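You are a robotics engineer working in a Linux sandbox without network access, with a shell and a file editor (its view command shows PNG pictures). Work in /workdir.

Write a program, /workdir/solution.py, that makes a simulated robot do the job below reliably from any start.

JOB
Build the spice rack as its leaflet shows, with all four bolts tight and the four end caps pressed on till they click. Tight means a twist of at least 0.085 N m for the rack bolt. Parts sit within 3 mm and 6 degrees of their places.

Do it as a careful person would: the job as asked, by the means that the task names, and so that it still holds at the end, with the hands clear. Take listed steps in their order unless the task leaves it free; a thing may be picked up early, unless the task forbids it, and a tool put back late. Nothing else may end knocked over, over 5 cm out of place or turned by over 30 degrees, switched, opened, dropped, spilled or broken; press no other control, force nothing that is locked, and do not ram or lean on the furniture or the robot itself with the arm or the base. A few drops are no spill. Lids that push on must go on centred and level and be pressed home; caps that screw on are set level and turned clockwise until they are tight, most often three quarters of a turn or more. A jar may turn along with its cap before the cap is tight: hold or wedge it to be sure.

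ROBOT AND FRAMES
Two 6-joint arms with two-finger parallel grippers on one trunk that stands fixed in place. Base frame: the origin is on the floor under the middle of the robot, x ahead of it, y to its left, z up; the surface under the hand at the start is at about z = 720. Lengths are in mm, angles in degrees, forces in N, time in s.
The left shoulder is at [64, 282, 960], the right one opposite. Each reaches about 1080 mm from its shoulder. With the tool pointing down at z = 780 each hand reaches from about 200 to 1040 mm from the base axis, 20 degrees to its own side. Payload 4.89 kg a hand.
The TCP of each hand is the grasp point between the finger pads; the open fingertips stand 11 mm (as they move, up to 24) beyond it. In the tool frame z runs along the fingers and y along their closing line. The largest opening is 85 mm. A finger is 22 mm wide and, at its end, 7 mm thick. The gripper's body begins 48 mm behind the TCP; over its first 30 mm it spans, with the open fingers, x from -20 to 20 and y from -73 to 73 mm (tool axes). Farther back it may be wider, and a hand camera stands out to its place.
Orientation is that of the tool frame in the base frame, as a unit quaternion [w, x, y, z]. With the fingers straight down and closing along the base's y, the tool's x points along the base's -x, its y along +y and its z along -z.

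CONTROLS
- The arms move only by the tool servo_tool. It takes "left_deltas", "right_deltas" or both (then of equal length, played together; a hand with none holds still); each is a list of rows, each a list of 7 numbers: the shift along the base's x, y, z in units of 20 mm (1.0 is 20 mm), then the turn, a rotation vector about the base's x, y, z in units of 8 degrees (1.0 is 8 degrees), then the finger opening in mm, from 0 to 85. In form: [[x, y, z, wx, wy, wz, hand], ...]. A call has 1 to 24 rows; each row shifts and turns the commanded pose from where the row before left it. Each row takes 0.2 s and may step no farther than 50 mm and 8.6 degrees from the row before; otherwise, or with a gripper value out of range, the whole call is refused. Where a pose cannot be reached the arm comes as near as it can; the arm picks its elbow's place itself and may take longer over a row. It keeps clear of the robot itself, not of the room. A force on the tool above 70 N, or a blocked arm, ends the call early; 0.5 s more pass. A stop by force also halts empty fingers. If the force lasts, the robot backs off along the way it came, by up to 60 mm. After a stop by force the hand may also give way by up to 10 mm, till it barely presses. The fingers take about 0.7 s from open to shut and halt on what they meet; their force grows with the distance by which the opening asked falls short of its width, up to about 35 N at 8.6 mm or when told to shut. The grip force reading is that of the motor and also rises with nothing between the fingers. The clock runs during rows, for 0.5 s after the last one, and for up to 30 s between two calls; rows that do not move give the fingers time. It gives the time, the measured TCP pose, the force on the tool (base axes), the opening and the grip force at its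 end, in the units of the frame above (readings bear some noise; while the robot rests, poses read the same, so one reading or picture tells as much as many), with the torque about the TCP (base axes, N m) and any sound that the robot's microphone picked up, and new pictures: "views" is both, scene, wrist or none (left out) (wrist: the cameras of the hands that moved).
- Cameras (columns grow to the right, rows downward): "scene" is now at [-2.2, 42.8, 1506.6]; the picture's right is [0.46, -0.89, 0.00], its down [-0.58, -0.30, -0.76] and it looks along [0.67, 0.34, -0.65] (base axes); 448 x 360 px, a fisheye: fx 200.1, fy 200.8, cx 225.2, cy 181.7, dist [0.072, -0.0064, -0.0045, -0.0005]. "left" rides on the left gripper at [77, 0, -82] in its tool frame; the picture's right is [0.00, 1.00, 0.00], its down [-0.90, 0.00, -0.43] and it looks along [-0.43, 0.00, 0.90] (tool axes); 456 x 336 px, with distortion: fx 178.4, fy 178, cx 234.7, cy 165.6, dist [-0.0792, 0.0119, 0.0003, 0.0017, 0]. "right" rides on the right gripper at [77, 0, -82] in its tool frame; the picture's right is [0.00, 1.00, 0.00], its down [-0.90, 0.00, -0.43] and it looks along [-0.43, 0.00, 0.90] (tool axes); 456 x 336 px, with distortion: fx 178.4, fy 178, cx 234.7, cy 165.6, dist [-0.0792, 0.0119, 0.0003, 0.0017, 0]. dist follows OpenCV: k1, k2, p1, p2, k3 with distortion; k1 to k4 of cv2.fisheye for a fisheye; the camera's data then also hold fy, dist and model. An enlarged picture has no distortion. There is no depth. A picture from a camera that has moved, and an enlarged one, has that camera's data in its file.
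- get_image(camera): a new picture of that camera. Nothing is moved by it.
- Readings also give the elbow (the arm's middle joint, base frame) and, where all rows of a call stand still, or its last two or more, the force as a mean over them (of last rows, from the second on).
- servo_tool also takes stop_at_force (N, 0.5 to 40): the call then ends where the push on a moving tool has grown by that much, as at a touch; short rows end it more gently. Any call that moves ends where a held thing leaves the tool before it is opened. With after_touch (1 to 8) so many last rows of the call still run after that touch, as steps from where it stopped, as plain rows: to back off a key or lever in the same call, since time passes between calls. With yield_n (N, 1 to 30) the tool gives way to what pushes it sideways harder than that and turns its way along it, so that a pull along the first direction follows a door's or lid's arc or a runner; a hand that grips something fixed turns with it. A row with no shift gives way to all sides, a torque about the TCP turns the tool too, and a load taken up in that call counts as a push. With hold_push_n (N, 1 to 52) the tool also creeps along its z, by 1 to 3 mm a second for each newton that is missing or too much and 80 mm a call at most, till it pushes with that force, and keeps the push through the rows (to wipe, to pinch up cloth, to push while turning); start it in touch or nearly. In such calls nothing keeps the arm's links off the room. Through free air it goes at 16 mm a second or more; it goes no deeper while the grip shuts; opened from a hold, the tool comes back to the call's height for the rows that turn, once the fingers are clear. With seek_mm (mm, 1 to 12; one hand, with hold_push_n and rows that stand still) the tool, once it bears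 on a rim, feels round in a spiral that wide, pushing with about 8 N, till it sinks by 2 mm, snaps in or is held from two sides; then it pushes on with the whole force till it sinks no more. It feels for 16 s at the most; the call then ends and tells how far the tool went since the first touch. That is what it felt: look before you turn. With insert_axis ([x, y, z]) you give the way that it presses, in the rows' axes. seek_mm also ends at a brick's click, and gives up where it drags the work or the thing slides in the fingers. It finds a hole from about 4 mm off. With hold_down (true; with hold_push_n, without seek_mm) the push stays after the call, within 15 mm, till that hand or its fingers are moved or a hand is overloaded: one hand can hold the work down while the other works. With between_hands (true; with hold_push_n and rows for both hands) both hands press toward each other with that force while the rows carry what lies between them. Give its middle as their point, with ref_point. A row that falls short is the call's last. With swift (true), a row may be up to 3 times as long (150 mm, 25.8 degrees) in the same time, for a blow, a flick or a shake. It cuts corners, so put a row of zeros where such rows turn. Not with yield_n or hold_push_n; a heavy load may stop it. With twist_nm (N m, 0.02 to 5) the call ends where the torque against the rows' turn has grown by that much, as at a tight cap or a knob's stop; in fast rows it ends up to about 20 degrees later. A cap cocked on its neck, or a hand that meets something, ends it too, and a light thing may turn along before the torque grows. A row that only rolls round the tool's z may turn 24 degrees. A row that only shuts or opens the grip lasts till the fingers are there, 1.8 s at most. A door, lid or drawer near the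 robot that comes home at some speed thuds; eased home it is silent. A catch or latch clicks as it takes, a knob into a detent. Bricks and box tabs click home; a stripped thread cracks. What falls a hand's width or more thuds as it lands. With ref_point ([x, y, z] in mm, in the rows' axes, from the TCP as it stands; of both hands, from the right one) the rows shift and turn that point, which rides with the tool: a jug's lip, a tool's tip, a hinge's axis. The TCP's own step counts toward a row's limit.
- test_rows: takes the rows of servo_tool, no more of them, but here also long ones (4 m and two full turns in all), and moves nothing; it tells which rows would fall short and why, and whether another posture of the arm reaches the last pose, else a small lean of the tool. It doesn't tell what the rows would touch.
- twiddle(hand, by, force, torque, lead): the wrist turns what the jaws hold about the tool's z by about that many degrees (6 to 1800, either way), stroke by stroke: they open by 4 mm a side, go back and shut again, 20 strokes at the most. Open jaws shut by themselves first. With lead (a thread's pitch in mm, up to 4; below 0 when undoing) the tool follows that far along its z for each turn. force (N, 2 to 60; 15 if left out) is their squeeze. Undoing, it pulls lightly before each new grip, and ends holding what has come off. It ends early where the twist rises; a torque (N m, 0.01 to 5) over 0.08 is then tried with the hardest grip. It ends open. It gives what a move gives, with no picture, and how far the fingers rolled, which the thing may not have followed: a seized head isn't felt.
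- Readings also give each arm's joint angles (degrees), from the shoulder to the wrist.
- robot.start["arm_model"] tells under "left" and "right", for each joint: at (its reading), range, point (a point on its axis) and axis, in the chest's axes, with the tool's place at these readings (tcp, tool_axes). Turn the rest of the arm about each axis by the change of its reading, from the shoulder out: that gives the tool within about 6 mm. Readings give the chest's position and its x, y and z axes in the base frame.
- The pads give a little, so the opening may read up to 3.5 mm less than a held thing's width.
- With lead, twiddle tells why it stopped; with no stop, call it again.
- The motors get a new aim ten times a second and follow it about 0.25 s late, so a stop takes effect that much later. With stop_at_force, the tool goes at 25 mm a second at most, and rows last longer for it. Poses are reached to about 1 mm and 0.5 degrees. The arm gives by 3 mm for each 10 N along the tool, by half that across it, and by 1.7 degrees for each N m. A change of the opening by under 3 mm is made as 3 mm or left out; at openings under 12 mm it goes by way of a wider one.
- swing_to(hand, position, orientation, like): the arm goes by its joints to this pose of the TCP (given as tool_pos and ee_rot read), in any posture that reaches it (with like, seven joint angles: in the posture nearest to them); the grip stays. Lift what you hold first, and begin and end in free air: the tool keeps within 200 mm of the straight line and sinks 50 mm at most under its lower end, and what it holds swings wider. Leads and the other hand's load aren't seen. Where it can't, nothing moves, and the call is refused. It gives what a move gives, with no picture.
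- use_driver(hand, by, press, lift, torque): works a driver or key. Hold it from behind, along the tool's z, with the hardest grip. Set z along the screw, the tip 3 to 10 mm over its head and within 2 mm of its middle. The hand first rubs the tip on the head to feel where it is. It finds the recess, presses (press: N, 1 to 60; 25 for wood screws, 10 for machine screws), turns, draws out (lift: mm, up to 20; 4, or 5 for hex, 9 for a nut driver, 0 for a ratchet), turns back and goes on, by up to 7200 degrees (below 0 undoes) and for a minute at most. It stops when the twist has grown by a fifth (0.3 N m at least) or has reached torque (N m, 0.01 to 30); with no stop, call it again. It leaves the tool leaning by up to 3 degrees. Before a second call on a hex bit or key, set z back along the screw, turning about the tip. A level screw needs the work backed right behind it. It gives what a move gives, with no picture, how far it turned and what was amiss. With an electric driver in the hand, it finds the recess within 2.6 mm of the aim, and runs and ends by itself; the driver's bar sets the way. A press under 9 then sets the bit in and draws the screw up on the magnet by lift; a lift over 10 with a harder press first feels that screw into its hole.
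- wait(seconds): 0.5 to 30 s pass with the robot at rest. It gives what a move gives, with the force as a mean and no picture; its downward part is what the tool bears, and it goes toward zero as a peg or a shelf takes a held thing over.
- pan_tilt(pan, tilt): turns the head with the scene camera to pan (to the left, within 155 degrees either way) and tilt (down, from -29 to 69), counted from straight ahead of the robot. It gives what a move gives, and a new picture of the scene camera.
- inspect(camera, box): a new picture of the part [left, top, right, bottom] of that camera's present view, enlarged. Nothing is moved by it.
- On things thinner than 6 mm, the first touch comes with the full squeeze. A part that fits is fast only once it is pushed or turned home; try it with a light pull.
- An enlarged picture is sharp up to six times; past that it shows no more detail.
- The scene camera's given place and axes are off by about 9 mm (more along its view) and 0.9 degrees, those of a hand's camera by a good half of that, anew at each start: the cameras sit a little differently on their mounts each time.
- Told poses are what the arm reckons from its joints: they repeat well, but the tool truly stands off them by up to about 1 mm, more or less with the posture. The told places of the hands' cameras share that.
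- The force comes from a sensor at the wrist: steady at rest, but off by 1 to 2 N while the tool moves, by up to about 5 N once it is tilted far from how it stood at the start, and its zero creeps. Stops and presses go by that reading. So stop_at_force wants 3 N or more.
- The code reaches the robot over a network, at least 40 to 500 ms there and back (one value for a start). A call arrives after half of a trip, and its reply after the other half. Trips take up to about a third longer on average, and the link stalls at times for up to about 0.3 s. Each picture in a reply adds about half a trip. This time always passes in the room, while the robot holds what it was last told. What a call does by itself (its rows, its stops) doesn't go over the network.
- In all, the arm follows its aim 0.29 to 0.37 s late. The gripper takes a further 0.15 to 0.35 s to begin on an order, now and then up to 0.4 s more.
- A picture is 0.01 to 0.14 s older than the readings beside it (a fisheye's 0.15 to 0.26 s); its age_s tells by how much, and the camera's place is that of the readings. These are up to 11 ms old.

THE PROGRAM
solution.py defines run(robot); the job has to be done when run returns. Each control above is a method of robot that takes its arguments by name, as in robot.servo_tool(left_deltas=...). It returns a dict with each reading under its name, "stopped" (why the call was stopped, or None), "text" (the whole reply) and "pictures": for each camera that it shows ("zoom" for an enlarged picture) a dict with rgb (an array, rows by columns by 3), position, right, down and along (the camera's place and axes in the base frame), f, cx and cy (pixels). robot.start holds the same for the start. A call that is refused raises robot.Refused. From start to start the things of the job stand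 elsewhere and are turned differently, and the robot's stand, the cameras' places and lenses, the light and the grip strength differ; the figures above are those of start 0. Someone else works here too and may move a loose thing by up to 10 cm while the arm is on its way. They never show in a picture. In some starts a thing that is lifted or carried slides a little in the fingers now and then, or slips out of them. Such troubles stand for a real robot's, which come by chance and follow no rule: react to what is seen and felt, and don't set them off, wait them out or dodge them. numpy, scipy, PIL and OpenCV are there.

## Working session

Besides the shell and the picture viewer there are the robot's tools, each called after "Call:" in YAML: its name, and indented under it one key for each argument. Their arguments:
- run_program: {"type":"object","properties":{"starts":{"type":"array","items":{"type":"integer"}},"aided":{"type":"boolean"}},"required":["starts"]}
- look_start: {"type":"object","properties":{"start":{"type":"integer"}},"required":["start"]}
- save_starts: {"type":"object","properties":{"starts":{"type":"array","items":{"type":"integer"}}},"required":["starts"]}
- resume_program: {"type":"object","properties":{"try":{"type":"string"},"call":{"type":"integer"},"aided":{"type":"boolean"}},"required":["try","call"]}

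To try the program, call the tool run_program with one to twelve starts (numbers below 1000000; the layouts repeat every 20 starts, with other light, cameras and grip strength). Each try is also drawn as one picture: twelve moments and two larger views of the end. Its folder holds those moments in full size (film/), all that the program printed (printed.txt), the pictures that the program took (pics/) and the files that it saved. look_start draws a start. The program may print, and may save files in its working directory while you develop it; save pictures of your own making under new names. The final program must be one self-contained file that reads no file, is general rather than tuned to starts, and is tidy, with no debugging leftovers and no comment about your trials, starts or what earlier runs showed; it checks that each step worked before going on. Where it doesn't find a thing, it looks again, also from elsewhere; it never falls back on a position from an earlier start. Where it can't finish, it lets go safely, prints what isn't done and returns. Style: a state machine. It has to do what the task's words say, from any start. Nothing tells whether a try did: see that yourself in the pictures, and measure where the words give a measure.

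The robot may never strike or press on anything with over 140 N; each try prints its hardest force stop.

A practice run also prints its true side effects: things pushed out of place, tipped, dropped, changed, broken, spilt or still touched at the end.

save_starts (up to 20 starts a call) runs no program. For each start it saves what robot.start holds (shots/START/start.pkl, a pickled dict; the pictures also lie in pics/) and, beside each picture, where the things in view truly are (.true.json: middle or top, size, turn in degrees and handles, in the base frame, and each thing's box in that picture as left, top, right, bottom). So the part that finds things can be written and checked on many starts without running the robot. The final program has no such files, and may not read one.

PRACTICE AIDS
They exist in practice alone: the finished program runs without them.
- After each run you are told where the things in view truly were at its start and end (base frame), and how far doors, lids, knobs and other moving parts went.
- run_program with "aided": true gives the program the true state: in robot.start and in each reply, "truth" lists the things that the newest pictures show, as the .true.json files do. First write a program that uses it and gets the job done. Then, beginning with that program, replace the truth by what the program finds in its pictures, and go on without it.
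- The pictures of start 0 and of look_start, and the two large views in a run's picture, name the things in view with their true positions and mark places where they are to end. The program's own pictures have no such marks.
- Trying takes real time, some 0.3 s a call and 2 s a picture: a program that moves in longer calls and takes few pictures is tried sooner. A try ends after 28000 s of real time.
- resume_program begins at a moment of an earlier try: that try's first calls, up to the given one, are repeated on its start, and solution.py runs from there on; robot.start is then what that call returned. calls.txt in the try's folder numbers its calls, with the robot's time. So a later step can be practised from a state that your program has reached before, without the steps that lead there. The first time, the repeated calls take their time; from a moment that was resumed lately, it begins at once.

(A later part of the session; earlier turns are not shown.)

Call:
run_program:
  starts: [140,141,142,143,146,147,150,151,153,156,158,159]
  aided: false

```text
start 140: the program ran to its end; ended at 1685 s after 603 calls; force stops 0; side effects: none; picture: runs/048_start140/film.png
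truly, at the start (base frame, mm): bamboo slat middle [545.0, 375.0, 748.0], turned -90.0 degrees; bamboo slat middle [581.0, 375.0, 748.0], turned -90.0 degrees; bamboo slat middle [617.0, 375.0, 748.0], turned -90.0 degrees; bamboo slat middle [653.0, 375.0, 748.0], turned -90.0 degrees; bamboo slat middle [689.0, 375.0, 748.0], turned -90.0 degrees; side frame middle [782.0, 430.0, 815.0], turned -90.0 degrees; guard rod middle [690.0, -120.0, 754.0], turned 0.0 degrees; side frame middle [782.0, 340.0, 815.0], turned -90.0 degrees; guard rod middle [690.0, -160.0, 754.0], turned 0.0 degrees; upper shelf middle [570.0, 80.0, 755.0], turned -90.0 degrees; rack bolt middle [550.0, -285.0, 749.0], turned -90.0 degrees; end cap middle [555.0, -222.0, 748.0], turned -90.0 degrees; rack bolt middle [585.0, -285.0, 749.0], turned -90.0 degrees; end cap middle [603.0, -222.0, 748.0], turned -90.0 degrees; rack bolt middle [620.0, -285.0, 749.0], turned -90.0 degrees; end cap middle [651.0, -222.0, 748.0], turned -90.0 degrees
truly, at the end (base frame, mm): bamboo slat middle [744.0, 80.0, 755.0], turned -90.0 degrees; bamboo slat middle [710.0, 80.0, 755.0], turned -90.0 degrees; bamboo slat middle [676.0, 80.0, 755.0], turned -90.0 degrees; bamboo slat middle [727.0, 81.0, 880.0], turned -90.0 degrees; bamboo slat middle [692.0, 80.0, 880.0], turned -90.0 degrees; side frame middle [710.0, 215.0, 823.0], turned -90.0 degrees; guard rod middle [660.0, 81.0, 891.0], turned 90.0 degrees; side frame middle [710.0, -55.0, 823.0], turned -90.0 degrees; guard rod middle [760.0, 81.0, 891.0], turned 90.0 degrees; upper shelf middle [710.0, 81.0, 871.0], turned -90.0 degrees; rack bolt middle [728.0, -55.0, 865.0], turned -108.0 degrees; end cap middle [760.0, -55.0, 906.0],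 turned -90.0 degrees; rack bolt middle [692.0, -55.0, 865.0], turned -107.0 degrees
trouble with the side frame: the part left the fingers
the spice rack is built

start 141: the program ran to its end; ended at 1878 s after 607 calls; force stops 0; side effects: none; picture: runs/048_start141/film.png
truly, at the start (base frame, mm): bamboo slat middle [495.0, 275.0, 748.0], turned -90.0 degrees; bamboo slat middle [531.0, 275.0, 748.0], turned -90.0 degrees; bamboo slat middle [567.0, 275.0, 748.0], turned -90.0 degrees; bamboo slat middle [603.0, 275.0, 748.0], turned -90.0 degrees; bamboo slat middle [639.0, 275.0, 748.0], turned -90.0 degrees; side frame middle [732.0, 330.0, 815.0], turned -90.0 degrees; guard rod middle [640.0, -220.0, 754.0], turned 0.0 degrees; side frame middle [732.0, 240.0, 815.0], turned -90.0 degrees; guard rod middle [640.0, -260.0, 754.0], turned 0.0 degrees; upper shelf middle [520.0, -20.0, 755.0], turned -90.0 degrees; rack bolt middle [500.0, -385.0, 749.0], turned -90.0 degrees; end cap middle [505.0, -322.0, 748.0], turned -90.0 degrees; rack bolt middle [535.0, -385.0, 749.0], turned -90.0 degrees; end cap middle [553.0, -322.0, 748.0], turned -90.0 degrees; end cap middle [601.0, -322.0, 748.0], turned -90.0 degrees; end cap middle [649.0, -322.0, 748.0], turned -90.0 degrees
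truly, at the end (base frame, mm): bamboo slat middle [695.0, -20.0, 755.0], turned -90.0 degrees; bamboo slat middle [661.0, -21.0, 755.0], turned -90.0 degrees; bamboo slat middle [627.0, -20.0, 755.0], turned -90.0 degrees; bamboo slat middle [678.0, -19.0, 880.0], turned -90.0 degrees; bamboo slat middle [644.0, -19.0, 880.0], turned -90.0 degrees; side frame middle [660.0, -155.0, 823.0], turned -90.0 degrees; guard rod middle [610.0, -20.0, 891.0], turned 90.0 degrees; side frame middle [660.0, 114.0, 823.0], turned -90.0 degrees; guard rod middle [710.0, -21.0, 891.0], turned 90.0 degrees; upper shelf middle [661.0, -20.0, 871.0], turned -90.0 degrees; end cap middle [610.0, 114.0, 906.0], turned -90.0 degrees; rack bolt middle [678.0, -155.0, 865.0], turned -118.0 degrees; end cap middle [710.0, -155.0, 906.0], turned -90.0 degrees; rack bolt middle [642.0, -155.0, 865.0], turned -117.0 degrees; end cap middle [610.0, -155.0, 906.0], turned -90.0 degrees
trouble with the bolt: the fingers came off the bolt's head
the spice rack is built

start 142: the program ran to its end; ended at 1943 s after 593 calls; force stops 0; side effects: none; picture: runs/048_start142/film.png
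truly, at the start (base frame, mm): bamboo slat middle [595.0, 425.0, 748.0], turned -90.0 degrees; bamboo slat middle [631.0, 425.0, 748.0], turned -90.0 degrees; bamboo slat middle [667.0, 425.0, 748.0], turned -90.0 degrees; bamboo slat middle [703.0, 425.0, 748.0], turned -90.0 degrees; bamboo slat middle [739.0, 425.0, 748.0], turned -90.0 degrees; side frame middle [832.0, 480.0, 815.0], turned -90.0 degrees; guard rod middle [740.0, -70.0, 754.0], turned 0.0 degrees; side frame middle [832.0, 390.0, 815.0], turned -90.0 degrees; guard rod middle [740.0, -110.0, 754.0], turned 0.0 degrees; upper shelf middle [620.0, 130.0, 755.0], turned -90.0 degrees; rack bolt middle [600.0, -235.0, 749.0], turned -90.0 degrees; end cap middle [605.0, -172.0, 748.0], turned -90.0 degrees; end cap middle [653.0, -172.0, 748.0], turned -90.0 degrees; end cap middle [701.0, -172.0, 748.0], turned -90.0 degrees; end cap middle [749.0, -172.0, 748.0], turned -90.0 degrees; red hex key middle [830.0, -205.0, 787.0], turned 0.0 degrees
truly, at the end (base frame, mm): bamboo slat middle [793.0, 130.0, 755.0], turned -90.0 degrees; bamboo slat middle [760.0, 130.0, 755.0], turned -90.0 degrees; bamboo slat middle [726.0, 130.0, 755.0], turned -90.0 degrees; bamboo slat middle [777.0, 130.0, 880.0], turned -90.0 degrees; bamboo slat middle [743.0, 130.0, 880.0], turned -89.0 degrees; side frame middle [759.0, 265.0, 823.0], turned -90.0 degrees; guard rod middle [710.0, 130.0, 891.0], turned 90.0 degrees; side frame middle [760.0, -5.0, 823.0], turned -90.0 degrees; guard rod middle [810.0, 129.0, 891.0], turned 90.0 degrees; upper shelf middle [760.0, 130.0, 871.0], turned -90.0 degrees; rack bolt middle [778.0, -5.0, 865.0], turned -116.0 degrees; end cap middle [810.0, -5.0, 906.0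], turned -90.0 degrees; rack bolt middle [742.0, -5.0, 865.0], turned -118.0 degrees; end cap middle [710.0, -5.0, 906.0], turned -89.0 degrees
trouble with the bolt: the fingers came off the bolt's head
the spice rack is built

start 143: the program ran to its end; ended at 1724 s after 573 calls; force stops 0; side effects: none; picture: runs/048_start143/film.png
truly, at the start (base frame, mm): bamboo slat middle [595.0, 325.0, 748.0], turned -90.0 degrees; bamboo slat middle [631.0, 325.0, 748.0], turned -90.0 degrees; bamboo slat middle [667.0, 325.0, 748.0], turned -90.0 degrees; bamboo slat middle [703.0, 325.0, 748.0], turned -90.0 degrees; bamboo slat middle [739.0, 325.0, 748.0], turned -90.0 degrees; side frame middle [832.0, 380.0, 815.0], turned -90.0 degrees; guard rod middle [740.0, -170.0, 754.0], turned 0.0 degrees; side frame middle [832.0, 290.0, 815.0], turned -90.0 degrees; guard rod middle [740.0, -210.0, 754.0], turned 0.0 degrees; upper shelf middle [620.0, 30.0, 755.0], turned -90.0 degrees; rack bolt middle [600.0, -335.0, 749.0], turned -90.0 degrees; end cap middle [605.0, -272.0, 748.0], turned -90.0 degrees; rack bolt middle [635.0, -335.0, 749.0], turned -90.0 degrees; end cap middle [653.0, -272.0, 748.0], turned -90.0 degrees; rack bolt middle [670.0, -335.0, 749.0], turned -90.0 degrees; end cap middle [701.0, -272.0, 748.0], turned -90.0 degrees
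truly, at the end (base frame, mm): bamboo slat middle [795.0, 30.0, 755.0], turned -90.0 degrees; bamboo slat middle [760.0, 30.0, 755.0], turned -90.0 degrees; bamboo slat middle [726.0, 30.0, 755.0], turned -90.0 degrees; bamboo slat middle [779.0, 30.0, 880.0], turned -90.0 degrees; bamboo slat middle [744.0, 30.0, 880.0], turned -90.0 degrees; side frame middle [760.0, 165.0, 823.0], turned -90.0 degrees; guard rod middle [710.0, 30.0, 891.0], turned 90.0 degrees; side frame middle [761.0, -105.0, 823.0], turned -90.0 degrees; guard rod middle [811.0, 31.0, 891.0], turned 90.0 degrees; upper shelf middle [761.0, 30.0, 871.0], turned -90.0 degrees; rack bolt middle [778.0, 165.0, 865.0], turned -58.0 degrees; end cap middle [810.0, 165.0, 906.0], turned -90.0 degrees; rack bolt middle [742.0, 165.0, 865.0], turned -104.0 degrees; end cap middle [710.0, 165.0, 906.0], turned -90.0 degrees; rack bolt middle [779.0, -104.0, 865.0], turned -104.0 degrees; end cap middle [811.0, -104.0, 906.0], turned -90.0 degrees
the spice rack is built

start 146: the program ran to its end; ended at 1640 s after 558 calls; force stops 0; side effects: none; picture: runs/048_start146/film.png
truly, at the start (base frame, mm): bamboo slat middle [445.0, 425.0, 748.0], turned -90.0 degrees; bamboo slat middle [481.0, 425.0, 748.0], turned -90.0 degrees; bamboo slat middle [517.0, 425.0, 748.0], turned -90.0 degrees; bamboo slat middle [553.0, 425.0, 748.0], turned -90.0 degrees; bamboo slat middle [589.0, 425.0, 748.0], turned -90.0 degrees; side frame middle [682.0, 480.0, 815.0], turned -90.0 degrees; guard rod middle [590.0, -70.0, 754.0], turned 0.0 degrees; side frame middle [682.0, 390.0, 815.0], turned -90.0 degrees; guard rod middle [590.0, -110.0, 754.0], turned 0.0 degrees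; upper shelf middle [470.0, 130.0, 755.0], turned -90.0 degrees; rack bolt middle [450.0, -235.0, 749.0], turned -90.0 degrees; end cap middle [455.0, -172.0, 748.0], turned -90.0 degrees; rack bolt middle [485.0, -235.0, 749.0], turned -90.0 degrees; end cap middle [503.0, -172.0, 748.0], turned -90.0 degrees; rack bolt middle [520.0, -235.0, 749.0], turned -90.0 degrees; end cap middle [551.0, -172.0, 748.0], turned -90.0 degrees
truly, at the end (base frame, mm): bamboo slat middle [645.0, 129.0, 755.0], turned -90.0 degrees; bamboo slat middle [610.0, 130.0, 755.0], turned -90.0 degrees; bamboo slat middle [577.0, 130.0, 755.0], turned -90.0 degrees; bamboo slat middle [629.0, 129.0, 880.0], turned -90.0 degrees; bamboo slat middle [595.0, 128.0, 880.0], turned -90.0 degrees; side frame middle [611.0, 264.0, 823.0], turned -90.0 degrees; guard rod middle [561.0, 130.0, 891.0], turned 90.0 degrees; side frame middle [611.0, -5.0, 823.0], turned -90.0 degrees; guard rod middle [661.0, 130.0, 891.0], turned 90.0 degrees; upper shelf middle [612.0, 128.0, 871.0], turned -90.0 degrees; rack bolt middle [629.0, -5.0, 865.0], turned -113.0 degrees; end cap middle [661.0, -5.0, 906.0], turned -90.0 degrees; rack bolt middle [593.0, -5.0, 865.0], turned -118.0 degrees; end cap middle [561.0, -5.0, 906.0], turned -90.0 degrees
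the spice rack is built

start 147: the program ran to its end; ended at 2183 s after 747 calls; force stops 0; side effects: none; picture: runs/048_start147/film.png
truly, at the start (base frame, mm): bamboo slat middle [445.0, 275.0, 748.0], turned -90.0 degrees; bamboo slat middle [481.0, 275.0, 748.0], turned -90.0 degrees; bamboo slat middle [517.0, 275.0, 748.0], turned -90.0 degrees; bamboo slat middle [553.0, 275.0, 748.0], turned -90.0 degrees; bamboo slat middle [589.0, 275.0, 748.0], turned -90.0 degrees; side frame middle [682.0, 330.0, 815.0], turned -90.0 degrees; guard rod middle [590.0, -220.0, 754.0], turned 0.0 degrees; side frame middle [682.0, 240.0, 815.0], turned -90.0 degrees; guard rod middle [590.0, -260.0, 754.0], turned 0.0 degrees; upper shelf middle [470.0, -20.0, 755.0], turned -90.0 degrees; rack bolt middle [450.0, -385.0, 749.0], turned -90.0 degrees; end cap middle [455.0, -322.0, 748.0], turned -90.0 degrees; rack bolt middle [485.0, -385.0, 749.0], turned -90.0 degrees; end cap middle [503.0, -322.0, 748.0], turned -90.0 degrees; rack bolt middle [520.0, -385.0, 749.0], turned -90.0 degrees; end cap middle [551.0, -322.0, 748.0], turned -90.0 degrees
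truly, at the end (base frame, mm): bamboo slat middle [645.0, -19.0, 755.0], turned -90.0 degrees; bamboo slat middle [611.0, -20.0, 755.0], turned -90.0 degrees; bamboo slat middle [576.0, -20.0, 755.0], turned -90.0 degrees; bamboo slat middle [627.0, -19.0, 880.0], turned -90.0 degrees; bamboo slat middle [593.0, -19.0, 880.0], turned -90.0 degrees; side frame middle [610.0, -155.0, 823.0], turned -90.0 degrees; guard rod middle [560.0, -20.0, 891.0], turned 90.0 degrees; side frame middle [610.0, 115.0, 823.0], turned -90.0 degrees; guard rod middle [660.0, -20.0, 891.0], turned 90.0 degrees; upper shelf middle [610.0, -19.0, 871.0], turned -90.0 degrees; end cap middle [660.0, 115.0, 906.0], turned -90.0 degrees; end cap middle [560.0, 115.0, 906.0], turned -90.0 degrees; rack bolt middle [628.0, -155.0, 865.0], turned -115.0 degrees; end cap middle [660.0, -155.0, 906.0], turned -90.0 degrees; rack bolt middle [592.0, -155.0, 865.0], turned -118.0 degrees; end cap middle [560.0, -155.0, 906.0], turned -90.0 degrees
trouble with the bolt: the part left the fingers
trouble with the bolt: the part left the fingers
the spice rack is built

start 150: the program ran to its end; ended at 1841 s after 608 calls; force stops 0; side effects: none; picture: runs/048_start150/film.png
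truly, at the start (base frame, mm): bamboo slat middle [495.0, 325.0, 748.0], turned -90.0 degrees; bamboo slat middle [531.0, 325.0, 748.0], turned -90.0 degrees; bamboo slat middle [567.0, 325.0, 748.0], turned -90.0 degrees; bamboo slat middle [603.0, 325.0, 748.0], turned -90.0 degrees; bamboo slat middle [639.0, 325.0, 748.0], turned -90.0 degrees; side frame middle [732.0, 380.0, 815.0], turned -90.0 degrees; guard rod middle [640.0, -170.0, 754.0], turned 0.0 degrees; side frame middle [732.0, 290.0, 815.0], turned -90.0 degrees; guard rod middle [640.0, -210.0, 754.0], turned 0.0 degrees; upper shelf middle [520.0, 30.0, 755.0], turned -90.0 degrees; rack bolt middle [500.0, -335.0, 749.0], turned -90.0 degrees; end cap middle [505.0, -272.0, 748.0], turned -90.0 degrees; rack bolt middle [535.0, -335.0, 749.0], turned -90.0 degrees; end cap middle [553.0, -272.0, 748.0], turned -90.0 degrees; rack bolt middle [570.0, -335.0, 749.0], turned -90.0 degrees; end cap middle [601.0, -272.0, 748.0], turned -90.0 degrees
truly, at the end (base frame, mm): bamboo slat middle [695.0, 30.0, 755.0], turned -90.0 degrees; bamboo slat middle [661.0, 30.0, 755.0], turned 90.0 degrees; bamboo slat middle [626.0, 30.0, 755.0], turned -90.0 degrees; bamboo slat middle [678.0, 30.0, 880.0], turned -90.0 degrees; bamboo slat middle [644.0, 30.0, 880.0], turned -90.0 degrees; side frame middle [661.0, -105.0, 823.0], turned -90.0 degrees; guard rod middle [611.0, 30.0, 891.0], turned 90.0 degrees; side frame middle [660.0, 165.0, 823.0], turned -90.0 degrees; guard rod middle [711.0, 30.0, 891.0], turned 90.0 degrees; upper shelf middle [660.0, 30.0, 871.0], turned -90.0 degrees; end cap middle [710.0, 165.0, 906.0], turned -90.0 degrees; rack bolt middle [642.0, 165.0, 865.0], turned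 -113.0 degrees; end cap middle [610.0, 165.0, 906.0], turned -90.0 degrees; rack bolt middle [679.0, -105.0, 865.0], turned -116.0 degrees; end cap middle [711.0, -105.0, 906.0], turned -90.0 degrees; rack bolt middle [643.0, -105.0, 865.0], turned -118.0 degrees
trouble with the slat: the part left the fingers
the spice rack is built

start 151: the program ran to its end; ended at 1961 s after 606 calls; force stops 0; side effects: none; picture: runs/048_start151/film.png
truly, at the start (base frame, mm): bamboo slat middle [595.0, 325.0, 748.0], turned -90.0 degrees; bamboo slat middle [631.0, 325.0, 748.0], turned -90.0 degrees; bamboo slat middle [667.0, 325.0, 748.0], turned -90.0 degrees; bamboo slat middle [703.0, 325.0, 748.0], turned -90.0 degrees; bamboo slat middle [739.0, 325.0, 748.0], turned -90.0 degrees; side frame middle [832.0, 380.0, 815.0], turned -90.0 degrees; guard rod middle [740.0, -170.0, 754.0], turned 0.0 degrees; side frame middle [832.0, 290.0, 815.0], turned -90.0 degrees; guard rod middle [740.0, -210.0, 754.0], turned 0.0 degrees; upper shelf middle [620.0, 30.0, 755.0], turned -90.0 degrees; rack bolt middle [600.0, -335.0, 749.0], turned -90.0 degrees; end cap middle [605.0, -272.0, 748.0], turned -90.0 degrees; rack bolt middle [635.0, -335.0, 749.0], turned -90.0 degrees; end cap middle [653.0, -272.0, 748.0], turned -90.0 degrees; end cap middle [701.0, -272.0, 748.0], turned -90.0 degrees; end cap middle [749.0, -272.0, 748.0], turned -90.0 degrees
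truly, at the end (base frame, mm): bamboo slat middle [794.0, 30.0, 755.0], turned -90.0 degrees; bamboo slat middle [760.0, 30.0, 755.0], turned -90.0 degrees; bamboo slat middle [726.0, 30.0, 755.0], turned -90.0 degrees; bamboo slat middle [777.0, 30.0, 880.0], turned -90.0 degrees; bamboo slat middle [744.0, 29.0, 880.0], turned -90.0 degrees; side frame middle [760.0, 165.0, 823.0], turned -90.0 degrees; guard rod middle [710.0, 30.0, 891.0], turned 90.0 degrees; side frame middle [760.0, -105.0, 823.0], turned -90.0 degrees; guard rod middle [810.0, 30.0, 891.0], turned 90.0 degrees; upper shelf middle [760.0, 30.0, 871.0], turned -90.0 degrees; rack bolt middle [778.0, 165.0, 865.0], turned -56.0 degrees; end cap middle [810.0, 165.0, 906.0], turned -90.0 degrees; rack bolt middle [742.0, 165.0, 865.0], turned -104.0 degrees; end cap middle [710.0, 165.0, 906.0], turned -90.0 degrees; rack bolt middle [778.0, -105.0, 865.0], turned -107.0 degrees; end cap middle [810.0, -105.0, 906.0], turned -90.0 degrees
trouble with the slat: the part left the fingers
the spice rack is built

start 153: the program ran to its end; ended at 1657 s after 583 calls; force stops 0; side effects: none; picture: runs/048_start153/film.png
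truly, at the start (base frame, mm): bamboo slat middle [645.0, 375.0, 748.0], turned -90.0 degrees; bamboo slat middle [681.0, 375.0, 748.0], turned -90.0 degrees; bamboo slat middle [717.0, 375.0, 748.0], turned -90.0 degrees; bamboo slat middle [753.0, 375.0, 748.0], turned -90.0 degrees; bamboo slat middle [789.0, 375.0, 748.0], turned -90.0 degrees; side frame middle [882.0, 430.0, 815.0], turned -90.0 degrees; guard rod middle [790.0, -120.0, 754.0], turned 0.0 degrees; side frame middle [882.0, 340.0, 815.0], turned -90.0 degrees; guard rod middle [790.0, -160.0, 754.0], turned 0.0 degrees; upper shelf middle [670.0, 80.0, 755.0], turned -90.0 degrees; end cap middle [655.0, -222.0, 748.0], turned -90.0 degrees; end cap middle [703.0, -222.0, 748.0], turned -90.0 degrees; end cap middle [751.0, -222.0, 748.0], turned -90.0 degrees; end cap middle [799.0, -222.0, 748.0], turned -90.0 degrees; red hex key middle [880.0, -255.0, 787.0], turned 0.0 degrees
truly, at the end (base frame, mm): bamboo slat middle [844.0, 80.0, 755.0], turned -90.0 degrees; bamboo slat middle [810.0, 81.0, 755.0], turned -91.0 degrees; bamboo slat middle [776.0, 81.0, 755.0], turned -91.0 degrees; bamboo slat middle [828.0, 80.0, 880.0], turned -90.0 degrees; bamboo slat middle [794.0, 81.0, 880.0], turned -90.0 degrees; side frame middle [811.0, 215.0, 823.0], turned -90.0 degrees; guard rod middle [760.0, 80.0, 891.0], turned 90.0 degrees; side frame middle [809.0, -54.0, 823.0], turned -90.0 degrees; guard rod middle [860.0, 80.0, 891.0], turned -90.0 degrees; upper shelf middle [811.0, 81.0, 871.0], turned -90.0 degrees; end cap middle [861.0, 215.0, 906.0], turned -90.0 degrees; end cap middle [761.0, 215.0, 906.0], turned -90.0 degrees; rack bolt middle [827.0, -54.0, 865.0], turned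 -116.0 degrees; end cap middle [859.0, -55.0, 906.0], turned -90.0 degrees; rack bolt middle [791.0, -54.0, 865.0], turned -117.0 degrees; end cap middle [759.0, -54.0, 906.0], turned -91.0 degrees
the spice rack is built

start 156: the program ran to its end; ended at 1792 s after 597 calls; force stops 0; side effects: none; picture: runs/048_start156/film.png
truly, at the start (base frame, mm): bamboo slat middle [595.0, 325.0, 748.0], turned -90.0 degrees; bamboo slat middle [631.0, 325.0, 748.0], turned -90.0 degrees; bamboo slat middle [667.0, 325.0, 748.0], turned -90.0 degrees; bamboo slat middle [703.0, 325.0, 748.0], turned -90.0 degrees; bamboo slat middle [739.0, 325.0, 748.0], turned -90.0 degrees; side frame middle [832.0, 380.0, 815.0], turned -90.0 degrees; guard rod middle [740.0, -170.0, 754.0], turned 0.0 degrees; side frame middle [832.0, 290.0, 815.0], turned -90.0 degrees; guard rod middle [740.0, -210.0, 754.0], turned 0.0 degrees; upper shelf middle [620.0, 30.0, 755.0], turned -90.0 degrees; end cap middle [605.0, -272.0, 748.0], turned -90.0 degrees; end cap middle [653.0, -272.0, 748.0], turned -90.0 degrees; end cap middle [701.0, -272.0, 748.0], turned -90.0 degrees; end cap middle [749.0, -272.0, 748.0], turned -90.0 degrees; spice rack base middle [760.0, 30.0, 750.0], turned -90.0 degrees; spice rack board middle [740.0, 30.0, 747.0], turned -90.0 degrees
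truly, at the end (base frame, mm): bamboo slat middle [794.0, 31.0, 755.0], turned -90.0 degrees; bamboo slat middle [760.0, 31.0, 755.0], turned -90.0 degrees; bamboo slat middle [727.0, 31.0, 755.0], turned -90.0 degrees; bamboo slat middle [777.0, 30.0, 880.0], turned -90.0 degrees; bamboo slat middle [743.0, 30.0, 880.0], turned -90.0 degrees; side frame middle [760.0, 165.0, 823.0], turned -90.0 degrees; guard rod middle [711.0, 30.0, 891.0], turned 90.0 degrees; side frame middle [760.0, -104.0, 823.0], turned -90.0 degrees; guard rod middle [810.0, 31.0, 891.0], turned 90.0 degrees; upper shelf middle [760.0, 30.0, 871.0], turned -90.0 degrees; rack bolt middle [778.0, -105.0, 865.0], turned -115.0 degrees; end cap middle [810.0, -105.0, 906.0], turned -90.0 degrees; rack bolt middle [742.0, -104.0, 865.0], turned -115.0 degrees; end cap middle [710.0, -104.0, 906.0], turned -90.0 degrees
trouble with the slat: the part left the fingers
the spice rack is built

start 158: the program ran to its end; ended at 1939 s after 668 calls; force stops 0; side effects: none; picture: runs/048_start158/film.png
truly, at the start (base frame, mm): bamboo slat middle [645.0, 275.0, 748.0], turned -90.0 degrees; bamboo slat middle [681.0, 275.0, 748.0], turned -90.0 degrees; bamboo slat middle [717.0, 275.0, 748.0], turned -90.0 degrees; bamboo slat middle [753.0, 275.0, 748.0], turned -90.0 degrees; bamboo slat middle [789.0, 275.0, 748.0], turned -90.0 degrees; side frame middle [882.0, 330.0, 815.0], turned -90.0 degrees; guard rod middle [790.0, -220.0, 754.0], turned 0.0 degrees; side frame middle [882.0, 240.0, 815.0], turned -90.0 degrees; guard rod middle [790.0, -260.0, 754.0], turned 0.0 degrees; upper shelf middle [670.0, -20.0, 755.0], turned -90.0 degrees; end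 cap middle [655.0, -322.0, 748.0], turned -90.0 degrees; end cap middle [703.0, -322.0, 748.0], turned -90.0 degrees; end cap middle [751.0, -322.0, 748.0], turned -90.0 degrees; end cap middle [799.0, -322.0, 748.0], turned -90.0 degrees; red hex key middle [880.0, -355.0, 787.0], turned 0.0 degrees
truly, at the end (base frame, mm): bamboo slat middle [843.0, -20.0, 755.0], turned 90.0 degrees; bamboo slat middle [810.0, -19.0, 755.0], turned -90.0 degrees; bamboo slat middle [776.0, -19.0, 755.0], turned -90.0 degrees; bamboo slat middle [827.0, -20.0, 880.0], turned 90.0 degrees; bamboo slat middle [793.0, -20.0, 880.0], turned -90.0 degrees; side frame middle [810.0, -154.0, 823.0], turned -90.0 degrees; guard rod middle [760.0, -19.0, 891.0], turned 90.0 degrees; side frame middle [809.0, 115.0, 823.0], turned -90.0 degrees; guard rod middle [859.0, -19.0, 891.0], turned 90.0 degrees; upper shelf middle [810.0, -20.0, 871.0], turned -90.0 degrees; end cap middle [859.0, 115.0, 906.0], turned 0.0 degrees; end cap middle [759.0, 115.0, 906.0], turned -90.0 degrees; rack bolt middle [828.0, -154.0, 865.0], turned -105.0 degrees; end cap middle [860.0, -154.0, 906.0], turned -90.0 degrees; rack bolt middle [792.0, -154.0, 865.0], turned -115.0 degrees; end cap middle [760.0, -154.0, 906.0], turned -90.0 degrees
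trouble with the guard rod: the part left the fingers
trouble with the guard rod: the part left the fingers
the spice rack is built

start 159: the program ran to its end; ended at 1991 s after 669 calls; force stops 0; side effects: none; picture: runs/048_start159/film.png
truly, at the start (base frame, mm): bamboo slat middle [595.0, 275.0, 748.0], turned -90.0 degrees; bamboo slat middle [631.0, 275.0, 748.0], turned -90.0 degrees; bamboo slat middle [667.0, 275.0, 748.0], turned -90.0 degrees; bamboo slat middle [703.0, 275.0, 748.0], turned -90.0 degrees; bamboo slat middle [739.0, 275.0, 748.0], turned -90.0 degrees; side frame middle [832.0, 330.0, 815.0], turned -90.0 degrees; guard rod middle [740.0, -220.0, 754.0], turned 0.0 degrees; side frame middle [832.0, 240.0, 815.0], turned -90.0 degrees; guard rod middle [740.0, -260.0, 754.0], turned 0.0 degrees; upper shelf middle [620.0, -20.0, 755.0], turned -90.0 degrees; rack bolt middle [600.0, -385.0, 749.0], turned -90.0 degrees; end cap middle [605.0, -322.0, 748.0], turned -90.0 degrees; rack bolt middle [635.0, -385.0, 749.0], turned -90.0 degrees; end cap middle [653.0, -322.0, 748.0], turned -90.0 degrees; end cap middle [701.0, -322.0, 748.0], turned -90.0 degrees; end cap middle [749.0, -322.0, 748.0], turned -90.0 degrees
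truly, at the end (base frame, mm): bamboo slat middle [795.0, -20.0, 755.0], turned -90.0 degrees; bamboo slat middle [760.0, -20.0, 755.0], turned -90.0 degrees; bamboo slat middle [726.0, -20.0, 755.0], turned -90.0 degrees; bamboo slat middle [777.0, -20.0, 880.0], turned -90.0 degrees; bamboo slat middle [743.0, -20.0, 880.0], turned -90.0 degrees; side frame middle [761.0, -155.0, 823.0], turned -90.0 degrees; guard rod middle [710.0, -20.0, 891.0], turned 90.0 degrees; side frame middle [760.0, 115.0, 823.0], turned -90.0 degrees; guard rod middle [810.0, -20.0, 891.0], turned 90.0 degrees; upper shelf middle [760.0, -20.0, 871.0], turned -90.0 degrees; rack bolt middle [778.0, 115.0, 865.0], turned -114.0 degrees; end cap middle [810.0, 115.0, 906.0], turned 180.0 degrees; rack bolt middle [742.0, 115.0, 865.0], turned -116.0 degrees; end cap middle [710.0, 115.0, 906.0], turned -90.0 degrees; rack bolt middle [779.0, -155.0, 865.0], turned -125.0 degrees; end cap middle [811.0, -154.0, 906.0], turned -90.0 degrees
trouble with the bolt: the part left the fingers
trouble with the end cap: the part left the fingers
the spice rack is built
```

```bash
cd /workdir && ls runs/048_start143 && grep -n -i twiddle runs/048_start143/calls.txt | cut -c1-400 | head -40; grep -n "def tighten" -A60 solution.py | head -120
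```

```text
calls.txt
film
film.png
pics
printed.txt
solution.py
279:279 609.0 s twiddle
281:281 671.1 s twiddle
283:283 705.9 s twiddle
297:297 791.5 s twiddle
299:299 853.9 s twiddle
301:301 888.5 s twiddle
316:316 981.6 s twiddle
318:318 1044.0 s twiddle
320:320 1078.5 s twiddle
334:334 1164.9 s twiddle
336:336 1227.3 s twiddle
338:338 1262.9 s twiddle
1855:    def tighten(self):
1856-        """Turn the bolt down with the fingers till the wrist feels the torque, and feel that its head is down."""
1857-        arm, seat = self.arm, self.seat
1858-        fit = self.measure(BOLT, BOLT.on_rack, seat, 3)
1859-        head = Pose(fit.pose.pos if fit.share > 0.5 else seat.pos)
1860-        lowest = head.pos[2] - BOLT_TRAVEL - 4.8
1861-        if self.attempts > 1:
1862-            head = head.shifted(z=self.gauge(head))
1863-        tool = head @ tips_at(0, 0, -5.2)
1864-        arm.grip = BOLT.grasps[0].opening
1865-        arm.travel(tool.shifted(z=12), CLEAR_HEIGHT)
1866-        arm.settle(tool.shifted(z=12))
1867-        if arm.feel_down(tool.pos[2], 4, 2) and arm.pose.pos[2] > tool.pos[2] + 1.5:
1868-            raise Trouble("the fingers do not get down round the bolt")
1869-        rolled, tight = 0.0, False
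1870-        while not tight and rolled < 3600:
1871-            reply = arm.twiddle(by=1800, lead=1.0, torque=TORQUES[min(self.attempts // 2, len(TORQUES) - 1)])
1872-            if arm.grip < BOLT.grasps[0].least:
1873-                raise Trouble("the fingers came off the bolt's head")
1874-            rolled += max(reply["fingers rolled"], 200)
1875-            tight = "rose to the torque" in (reply["stopped"] or "")
1876-            height = max(lowest + tip_reach(0), tool.pos[2] - rolled / 360)
1877-            if not tight and arm.pose.pos[2] > height + 1:
1878-                arm.feel_down(height)
1879-        arm.move(arm.aim.shifted(z=55), step=15)
1880-        gap = self.gauge(head.at_height(seat.pos[2])) + BOLT_TRAVEL
1881-        if not tight or gap > 1.5:
1882-            raise Trouble("the bolt is not tight")
1883-        return self.job_done
1884-
1885-    def press(self):
1886-        """Push on the cap with the shut fingertips till it clicks, unless it is felt to be home already."""
1887-        arm, clicks = self.arm, self.arm.clicks
1888-        gap = self.touch(self.seat)
1889-        if abs(gap) > 3:
1890-            raise Trouble("the cap is not felt in its post")
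1891-        zero = arm.read("ft_force")[2]
1892-        while arm.clicks == clicks and arm.read("ft_force")[2] - zero < 48 and arm.aim.pos[2] > arm.pose.pos[2] - 50:
1893-            if arm.play([arm.aim.shifted(z=-2), arm.aim.shifted(z=-4), arm.aim.shifted(z=-4)]):
1894-                break
1895-        arm.move(arm.pose.shifted(z=25), step=10)
1896-        if arm.clicks == clicks and gap > -0.4 * CAP_TRAVEL:
1897-            raise Trouble("the cap did not click")
1898-        return self.job_done
1899-
1900-    # ------------------------------------------------------------ states: when something went wrong
1901-
1902-    def after_trouble(self, trouble):
1903-        print(f"trouble with the {self.job.kind.name}: {trouble}")
1904-        self.attempts += 1 if self.arm else 10
1905-        if self.attempts > MOST_ATTEMPTS + 4:
1906-            return self.finish
1907-        if not self.arm:
1908-            return self.find_kit
1909-        self.arm.aim = self.arm.pose
1910-        if self.plan and isinstance(trouble, OutOfReach):
1911-            self.plan.part.failed.append(self.plan.start @ self.plan.grasp.tool)
1912-        if self.held and isinstance(trouble, Slipped):
1913-            self.lose_hold()
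1914-        if not self.held:
1915-            return self.back_off
```

View /workdir/runs/048_start143/film.png

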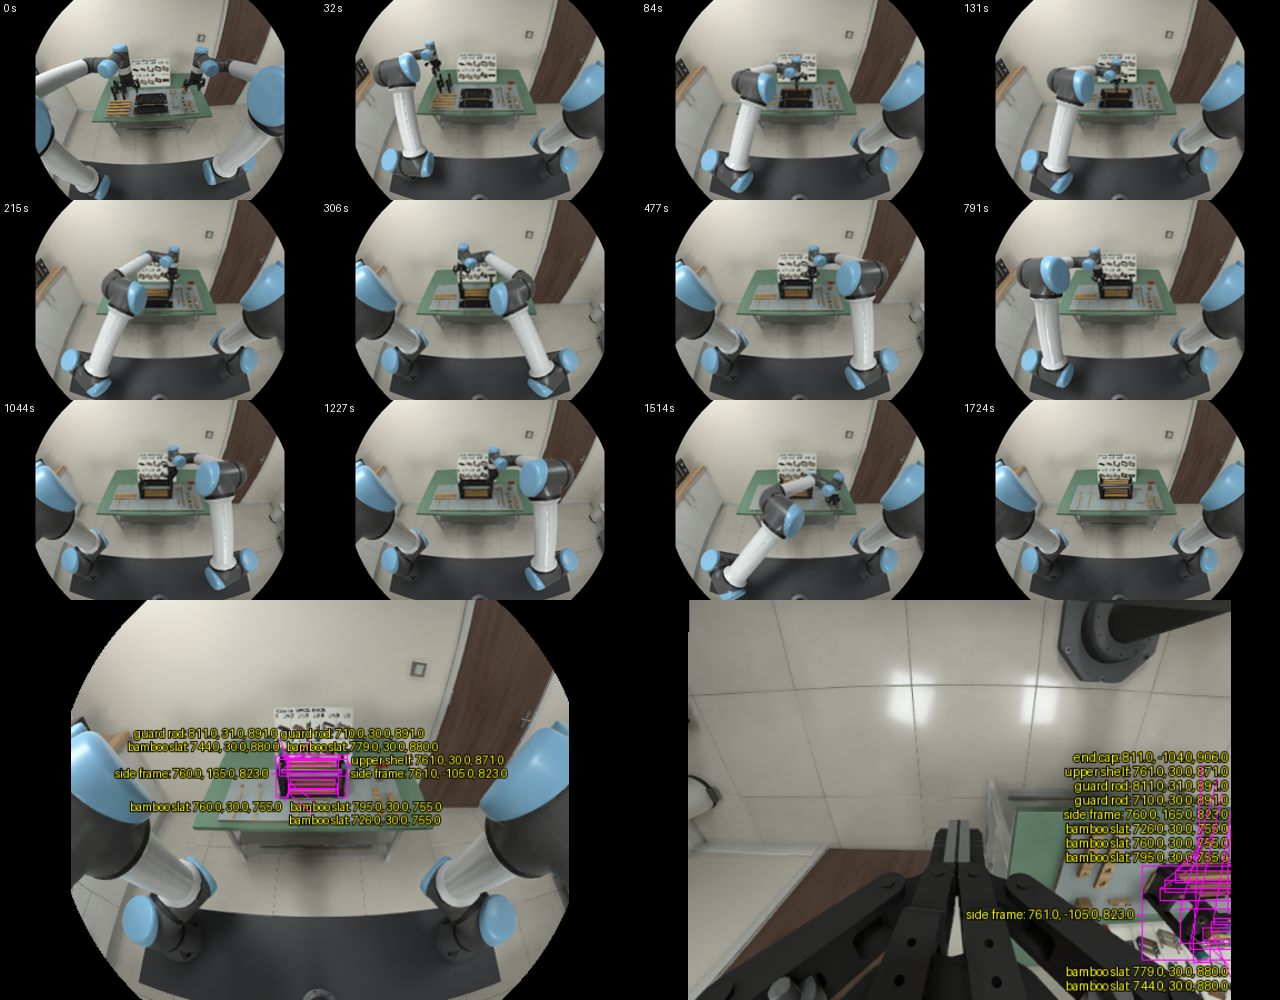

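```bash
cd /workdir && ls -d runs/*/ | wc -l && for d in runs/*; do if [ -f $d/log.txt ] && grep -q "rose to the torque" $d/log.txt; then echo $d $(grep -c "rose to the torque" $d/log.txt); fi; done | tail -30; cat src/dev.py; sed -n 262,290p runs/048_start143/calls.txt
```

```text
149
runs/015_start0 4
runs/016_start0 4
runs/018_start0 4
runs/026_start13 4
runs/026_start9 4
runs/030_start40 4
runs/030_start43 4
runs/030_start46 4
runs/030_start49 4


# ================================================================ development wrapper (never in the final file)
import pickle, time as _time, os, traceback
np.set_printoptions(precision=2, suppress=True, linewidth=200)
_LOG = open('log.txt', 'w')
_S = {'time': 0, 'truth': [], 'n': 0, 'b': None, 'state': '', 'pic': 0, 'marks': ''}
_NAMES = {'slat': 'bamboo slat', 'side frame': 'side frame', 'upper shelf': 'upper shelf', 'bolt': 'rack bolt', 'guard rod': 'guard rod', 'end cap': 'end cap'}
_MID = {'slat': -7, 'side frame': -42, 'upper shelf': 3.3, 'bolt': -8.5, 'guard rod': 0, 'end cap': -9.3}
def log(*a): print('%4.0f #%d' % (_S['time'], _S['n']), *a, file=_LOG, flush=True)
def fmt(p): return '%s h%.2f' % (p.pos, p.heading) if p is not None else 'None'
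def tru(kind, pose):
    c = pose((0, 0, _MID[kind.name])) + (0, 0, 735)
    ts = [t for t in _S['truth'] if t['name'] == _NAMES[kind.name]]
    if not ts: return ''
    t = min(ts, key=lambda t: np.linalg.norm(np.array(t['centre']) - c))
    return 'T-d %s yaw %s tilt %s' % (np.round(np.array(t['centre']) - c, 1), t['yaw'], t['tilt'])
class _Robot:
    def __init__(s, r): s.r = r; s.start = r.start; s.Refused = r.Refused
    def __getattr__(s, name):
        f = getattr(s.r, name)
        def call(**k):
            _S['cpu'] = _time.process_time()
            rep = f(**k); _S['n'] += 1
            _S['time'] = rep.get('time', _S['time'])
            if rep.get('truth') and name == 'inspect': _S['truth'] = rep['truth']
            if 'heard' in rep.get('text', ''): log('   ', [l for l in rep['text'].split('\n') if 'heard' in l])
            if name == 'twiddle': log('    twiddle', rep['fingers rolled'], rep['strokes'], rep['stopped'], rep[k['hand'] + '_tool_pos'], rep[k['hand'] + '_ft_force'])
            elif rep.get('stopped') and 'as much as was asked' not in rep['stopped']: log('    STOP', rep['stopped'][:150])
            if name == 'inspect':
                _S['pic'] += 1; rep['pictures']['zoom']['n'] = _S['pic']
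            return rep
        return call
def _wrap(cls, name, after):
    f = getattr(cls, name)
    def g(self, *a, **k):
        before = self.held if cls is Builder else None
        r = f(self, *a, **k); after(self, r, a, before); return r
    g.__name__ = name
    setattr(cls, name, g)
_fo = fit_outline
_REC = []
def _pr(p): return (p.pos, p.rot)
def fit_outline(views, solids, guess, reach, finest=0.03):
    r = _fo(views, solids, guess, reach, finest); _S['fit'] = r
    if finest > 0.1: return r
    b = _S['b']; kind = b.job.kind
    rest = next((k for k, x in enumerate(kind.rests) if x.outline is solids), None)
    _REC.append(dict(pics=[v.picture['n'] for v in views], state=_S['state'], kind=kind.name, rest=rest, cams=[_pr(v.camera) for v in views], guess=_pr(guess), reach=reach, fit=_pr(r.pose), share=r.share, score=r.score, truth=tru(kind, r.pose)))
    return r
_fm = fit_marks
def fit_marks(pairs, pose):
    r = _fm(pairs, pose); _S['marks'] = 'n%d miss %.2f' % (len(pairs), r[1]); return r
_fb = find_board
def find_board(view):
    r = _fb(view); log('board', fmt(r[0]), '%.2f' % r[1]); return r
_sp = search_pattern
def search_pattern(view, solids, guess, reach, turns):
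    r = _sp(view, solids, guess, reach, turns)
    if _S['state'] != 'calibrate': log('      pattern p%d r%d' % (view.picture['n'], reach), *('%.2f%s' % (s, p.pos[:2].round()) for p, s in r[:3 if reach > 30 else 1]))
    return r
_wrap(Builder, 'survey_rack', lambda s, r, a, b: log('  rack', r, fmt(s.bench.rack), _S['marks'], 'tilt %.0f' % s.arm.pose.tilt))
_wrap(Builder, 'survey_leaflet', lambda s, r, a, b: log('  leaflet p%d' % _S['pic'], fmt(s.bench.leaflet and s.bench.board.inverse() @ s.bench.leaflet)))
_wrap(Builder, 'measure', lambda s, r, a, b: log('  measure', a[0].name, 'p%d' % _S['pic'], fmt(a[2].inverse() @ r.pose), 'share %.2f' % r.share, tru(a[0], r.pose)))
_wrap(Builder, 'check_hold', lambda s, r, a, b: log('  hold', 'p%d' % _S['pic'], (b.inverse() @ s.held).pos, 'share %.2f' % _S['fit'].share, 'raw', (b.inverse() @ s.arm.pose.inverse() @ _S['fit'].pose).pos, tru(s.job.kind, s.arm.pose @ s.held)))
def _examined(s, r, a, b):
    p = a[0]
    log('  examine p%d' % _S['pic'], r, *((p.pose.pos.round(1), p.pose.angles.round(), 'rest', p.kind.rests.index(p.rest), tru(p.kind, p.pose)) if r else (a[1].pos.round(),)), 'cpu %.0f' % _time.process_time())
_wrap(Builder, 'examine', _examined)
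def _identified(s, r, a, b):
    fit, rest = r
    log('    identify', len(a[1]), 'views', fit.pose.pos.round(1), fit.pose.angles.round(), 'rest', rest and a[0].kind.rests.index(rest), '%.2f/%.2f' % (fit.score, fit.share), tru(a[0].kind, fit.pose))
_wrap(Bench, 'identify', _identified)
def _located(s, r, a, b):
    import copy
    _REC.append(dict(locate=True, pics=[v.picture['n'] for v in a[1]], cams=[_pr(v.camera) for v in a[1]], fingers=[v.fingers for v in a[1]], tones=dict(a[2]), middle=a[3], reach=a[4], part=s.parts.index(a[0]), board=_pr(s.board), rack=_pr(s.rack),
        parts=[(_pr(p.pose), _pr(p.home), p.seat and _pr(p.seat), p.state) for p in s.parts], truths=[t for t in _S['truth'] if t['name'] == _NAMES[a[0].kind.name]], state=_S['state'], kind=a[0].kind.name))
    log('    locate p%d' % _S['pic'], len(a[1]), 'views at', a[3].round(), '->', *(p.pos.round() for p in r), 'cpu %.0f' % _time.process_time())
_wrap(Bench, 'locate', _located)
_wrap(Builder, 'touch', lambda s, r, a, b: log('  touch %.2f' % r))
_wrap(Builder, 'calibrate', lambda s, r, a, b: log('  mount', s.arm.side, s.arm.mount, 'level %.2f' % s.arm.level, fmt(s.bench.board)))
def _planned(s, r, a, b):
    p = s.plan
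    if not p: return log('  no plan')
    log('  plan', p.arm.side, 'o%d c%d' % (p.grasp.opening, p.grasp.cost), *('y%.0f t%.0f s%.0f' % (t.yaw, t.tilt, p.arm.slack(t)) for t in (p.start @ p.grasp.tool, p.goal @ p.grasp.tool)), *(('rest', p.part.kind.rests.index(p.rest), fmt(p.goal)) if p.rest else ()), 'cpu %.0f' % _time.process_time())
_wrap(Builder, 'find_part', _planned)
_wrap(Builder, 'choose_way', lambda s, r, a, b: (not s.plan or s.plan.rest) and _planned(s, r, a, b))
def _feel(s, r, a, b):
    if _S['state'] in ('insert', 'set_down', 'drag'):
        log('    feel', r, 'gap %.1f' % (s.pose.pos[2] - a[0] - 10), 'o', s.read('opening'), 'F', s.read('ft_force'), 'T', s.read('torque'))
_wrap(Arm, 'feel_down', _feel)
def _settled(s, r, a, b):
    if _S['state'] == 'insert': log('    settled', (s.pose.pos - a[0].pos)[:2], '%.2f' % wrap(s.pose.yaw - a[0].yaw))
_wrap(Arm, 'settle', _settled)
import threading, sys
def _watch(main):
    t0 = _time.time()
    while True:
        _time.sleep(5)
        if _time.process_time() - _S.get('cpu', 0) > 240 or _time.time() - t0 > globals().get('REAL_LIMIT', 6000):
            log('WATCHDOG', ''.join(traceback.format_stack(sys._current_frames()[main])[-6:]))
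            pickle.dump(_REC, open('rec.pkl', 'wb')); os._exit(3)
def run(robot):
    threading.Thread(target=_watch, args=(threading.get_ident(),), daemon=True).start()
    r = _Robot(robot)
    b = _S['b'] = Builder(r)
    state = b.find_kit
    try:
        if 'SETUP' in globals(): state = SETUP(b) or state
        while state:
            _S['state'] = state.__name__
            if state.__name__ == 'next_job' and b.jobs:
                log('JOB', b.job.action, b.job.kind.name, b.job.seat.pos, 'attempt', b.attempts + 1)
                if 'STOP_AT' in globals() and STOP_AT(b): break
            if state.__name__ in ('drag', 'find_missing', 'find_lost', 'set_down', 'finish'): log(' ', state.__name__)
            try:
                state = (HOOK(b, state) if 'HOOK' in globals() else None) or state
                _S['state'] = state.__name__
                state = state()
            except (Trouble, robot.Refused) as trouble:
                log('TROUBLE in', _S['state'], trouble)
                if isinstance(trouble, Slipped): log('    at', fmt(b.arm.pose), 'from', b.plan.start.pos, 'to', b.plan.goal.pos)
                state = b.after_trouble(trouble)
    except Exception:
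        log(traceback.format_exc()); raise
    finally:
        pickle.dump(_REC, open('rec.pkl', 'wb'))
        log('END jobs left', len(b.jobs), 'cpu %.0f' % _time.process_time())
262 514.2 s servo_tool
263 516.9 s servo_tool
264 518.3 s servo_tool
265 519.9 s servo_tool
266 521.8 s servo_tool
267 521.9 s inspect
268 527.2 s servo_tool
269 532.0 s servo_tool
270 532.2 s inspect
271 534.7 s servo_tool
272 534.9 s inspect
273 537.6 s servo_tool
274 537.8 s inspect
275 539.9 s servo_tool
276 541.2 s servo_tool
277 542.6 s servo_tool
278 544.6 s servo_tool
279 609.0 s twiddle
280 610.2 s servo_tool
281 671.1 s twiddle
282 672.1 s servo_tool
283 705.9 s twiddle
284 707.7 s servo_tool
285 709.5 s servo_tool
286 710.7 s servo_tool
287 714.9 s servo_tool
288 716.5 s servo_tool
289 718.3 s servo_tool
290 718.4 s inspect
```

```bash
cd /workdir && grep -n "def twiddle" -A22 solution.py; grep -n "TORQUES" solution.py; sed -n 905,930p solution.py
```

```text
704:    def twiddle(self, **options):
705-        self.reply = self.robot.twiddle(hand=self.side, **options)
706-        self.aim, self.grip = self.pose, min(85.0, self.read("opening"))
707-        return self.reply
708-
709-    def look(self, points, margin):
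710-        """An enlarged picture of the region around these points."""
711-        around = np.reshape(points, (-1, 1, 3)) + plane_grid(margin, margin, margin).reshape(-1, 3)
712-        local = (self.pose @ self.camera @ nudge(self.mount)).inverse()(around.reshape(-1, 3))
713-        flat = np.clip(local[:, :2] / np.maximum(local[:, 2:], 1.0), -1.6, 1.6)
714-        r2, (k1, k2) = (flat ** 2).sum(1, keepdims=True), self.lens["dist"][:2]
715-        pixels = (self.lens["cx"], self.lens["cy"]) + self.lens["f"] * flat * (1 + k1 * r2 + k2 * r2 ** 2)
716-        size = np.array(self.lens["rgb"].shape[1::-1])
717-        low, high = np.clip(pixels.min(0), 0, size), np.clip(pixels.max(0), 0, size)
718-        extent = size * np.clip(((high - low) / size).max(), 1 / 6, 1)
719-        low = np.clip((low + high - extent) / 2, 0, size - extent)
720-        box = [int(round(v)) for v in (*low, *(low + extent))]
721-        hand = hand_points(round(self.read("opening")))
722-        fingers = [self.pose(hand[(side * hand[:, 1] > 5) & (hand[:, 2] > -50)]) for side in (-1, 1)]
723-        return View(self.robot.inspect(camera=self.side, box=box)["pictures"]["zoom"], self.level, self.mount, fingers)
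724-
725-
726-# ---------------------------------------------------------------- the kit
1424:TORQUES = (0.14, 0.12, 0.105)
1871:            reply = arm.twiddle(by=1800, lead=1.0, torque=TORQUES[min(self.attempts // 2, len(TORQUES) - 1)])
    on_rack=FRAME_TOPS, in_hand=FRAME_TOPS, shown=[(18, 0, 0), (-50, 0, 38)],
    entry=22, leeway=6, lever=50, alike=yaws(180), twins=[(0, 0, 0), (0, 180, 0), (180, 0, 0), (0, 0, 180)],
    grasps=from_above(18.5, (36,), 17, range(-24, 25, 3)),
    rescues=grasps(18.5, (32, 24), *FRAME_PRONG_TOOLS, *FRAME_POST_TOOLS) + FRAME_FLAT_GRASPS)

SHELF_PINS = [(x, y, 15.3) for x in (-90, 90) for y in (-17, 17)]
SHELF_TOPS = [disc(*pin, 2.7, 1) for pin in SHELF_PINS]
SHELF_BOXES = [block(148.5, 39.5, (-9, 0)), block(121, (-39.5, -36.5), (0, 12)), block(121, (36.5, 39.5), (0, 12))]
SHELF_BODY = [Solid(box, "dark") for box in SHELF_BOXES]
SHELF = Kind(
    "upper shelf", look="dark", boxes=SHELF_BOXES, pins=[block(3, 3, (-15, 0)) + pin for pin in SHELF_PINS],
    rests=[Rest(0, 9, 180, SHELF_TOPS, "held"), Rest(0, 9, 180, SHELF_BODY + SHELF_TOPS)],
    on_rack=SHELF_TOPS, in_hand=SHELF_TOPS, shown=SHELF_PINS[:2],
    entry=44, leeway=6, lever=135, alike=yaws(180), twins=[(0, 0, 0), (180, 0, 0)],
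    grasps=from_above(79, (85,), 2, range(-12, 1, 4), (0, -45, 45)))

BOLT_BODY = [Solid(circles((5, 0), (5, -6)), "glint"), Solid(circles((3, -6), (3, -16.5), (2.5, -17)), "glint")]
BOLT_TOP = [disc(0, 0, 0, 4.7, 1)]
BOLT = Kind(
    "bolt", look="glint", boxes=[block(5, 5, (-6, 0)), block(3, 3, (-17, -6))],
    rests=[Rest(0, 6, 1, [Solid(circles((4.8, 0)), "wood", -1)], "held"), Rest(77, 6.2, 360, BOLT_BODY),
           Rest(180, 0, 1, BOLT_BODY[::-1], "tip"), Rest(0, 17, 1, BOLT_BODY, "poised")],
    on_rack=BOLT_TOP, in_hand=BOLT_TOP + [disc(0, 0, 0, 3.0, -1)], shown=[(0, 0, 0), (0, 0, -17)],
    entry=5.5, leeway=1.2, lever=0, alike=yaws(15), twins=attitudes(1), pinches=round_pinches, drop=6.5,
    grasps=from_above(10, (18, 14), 5.2, range(0, 19, 3)),
    rescues=grasps(10, (20, 14), tips_at(-5.2, 0, -7.05, 25), tips_at(4.4, 0, -4, 77), tips_at(-4.4, 0, -4, -77)))
```

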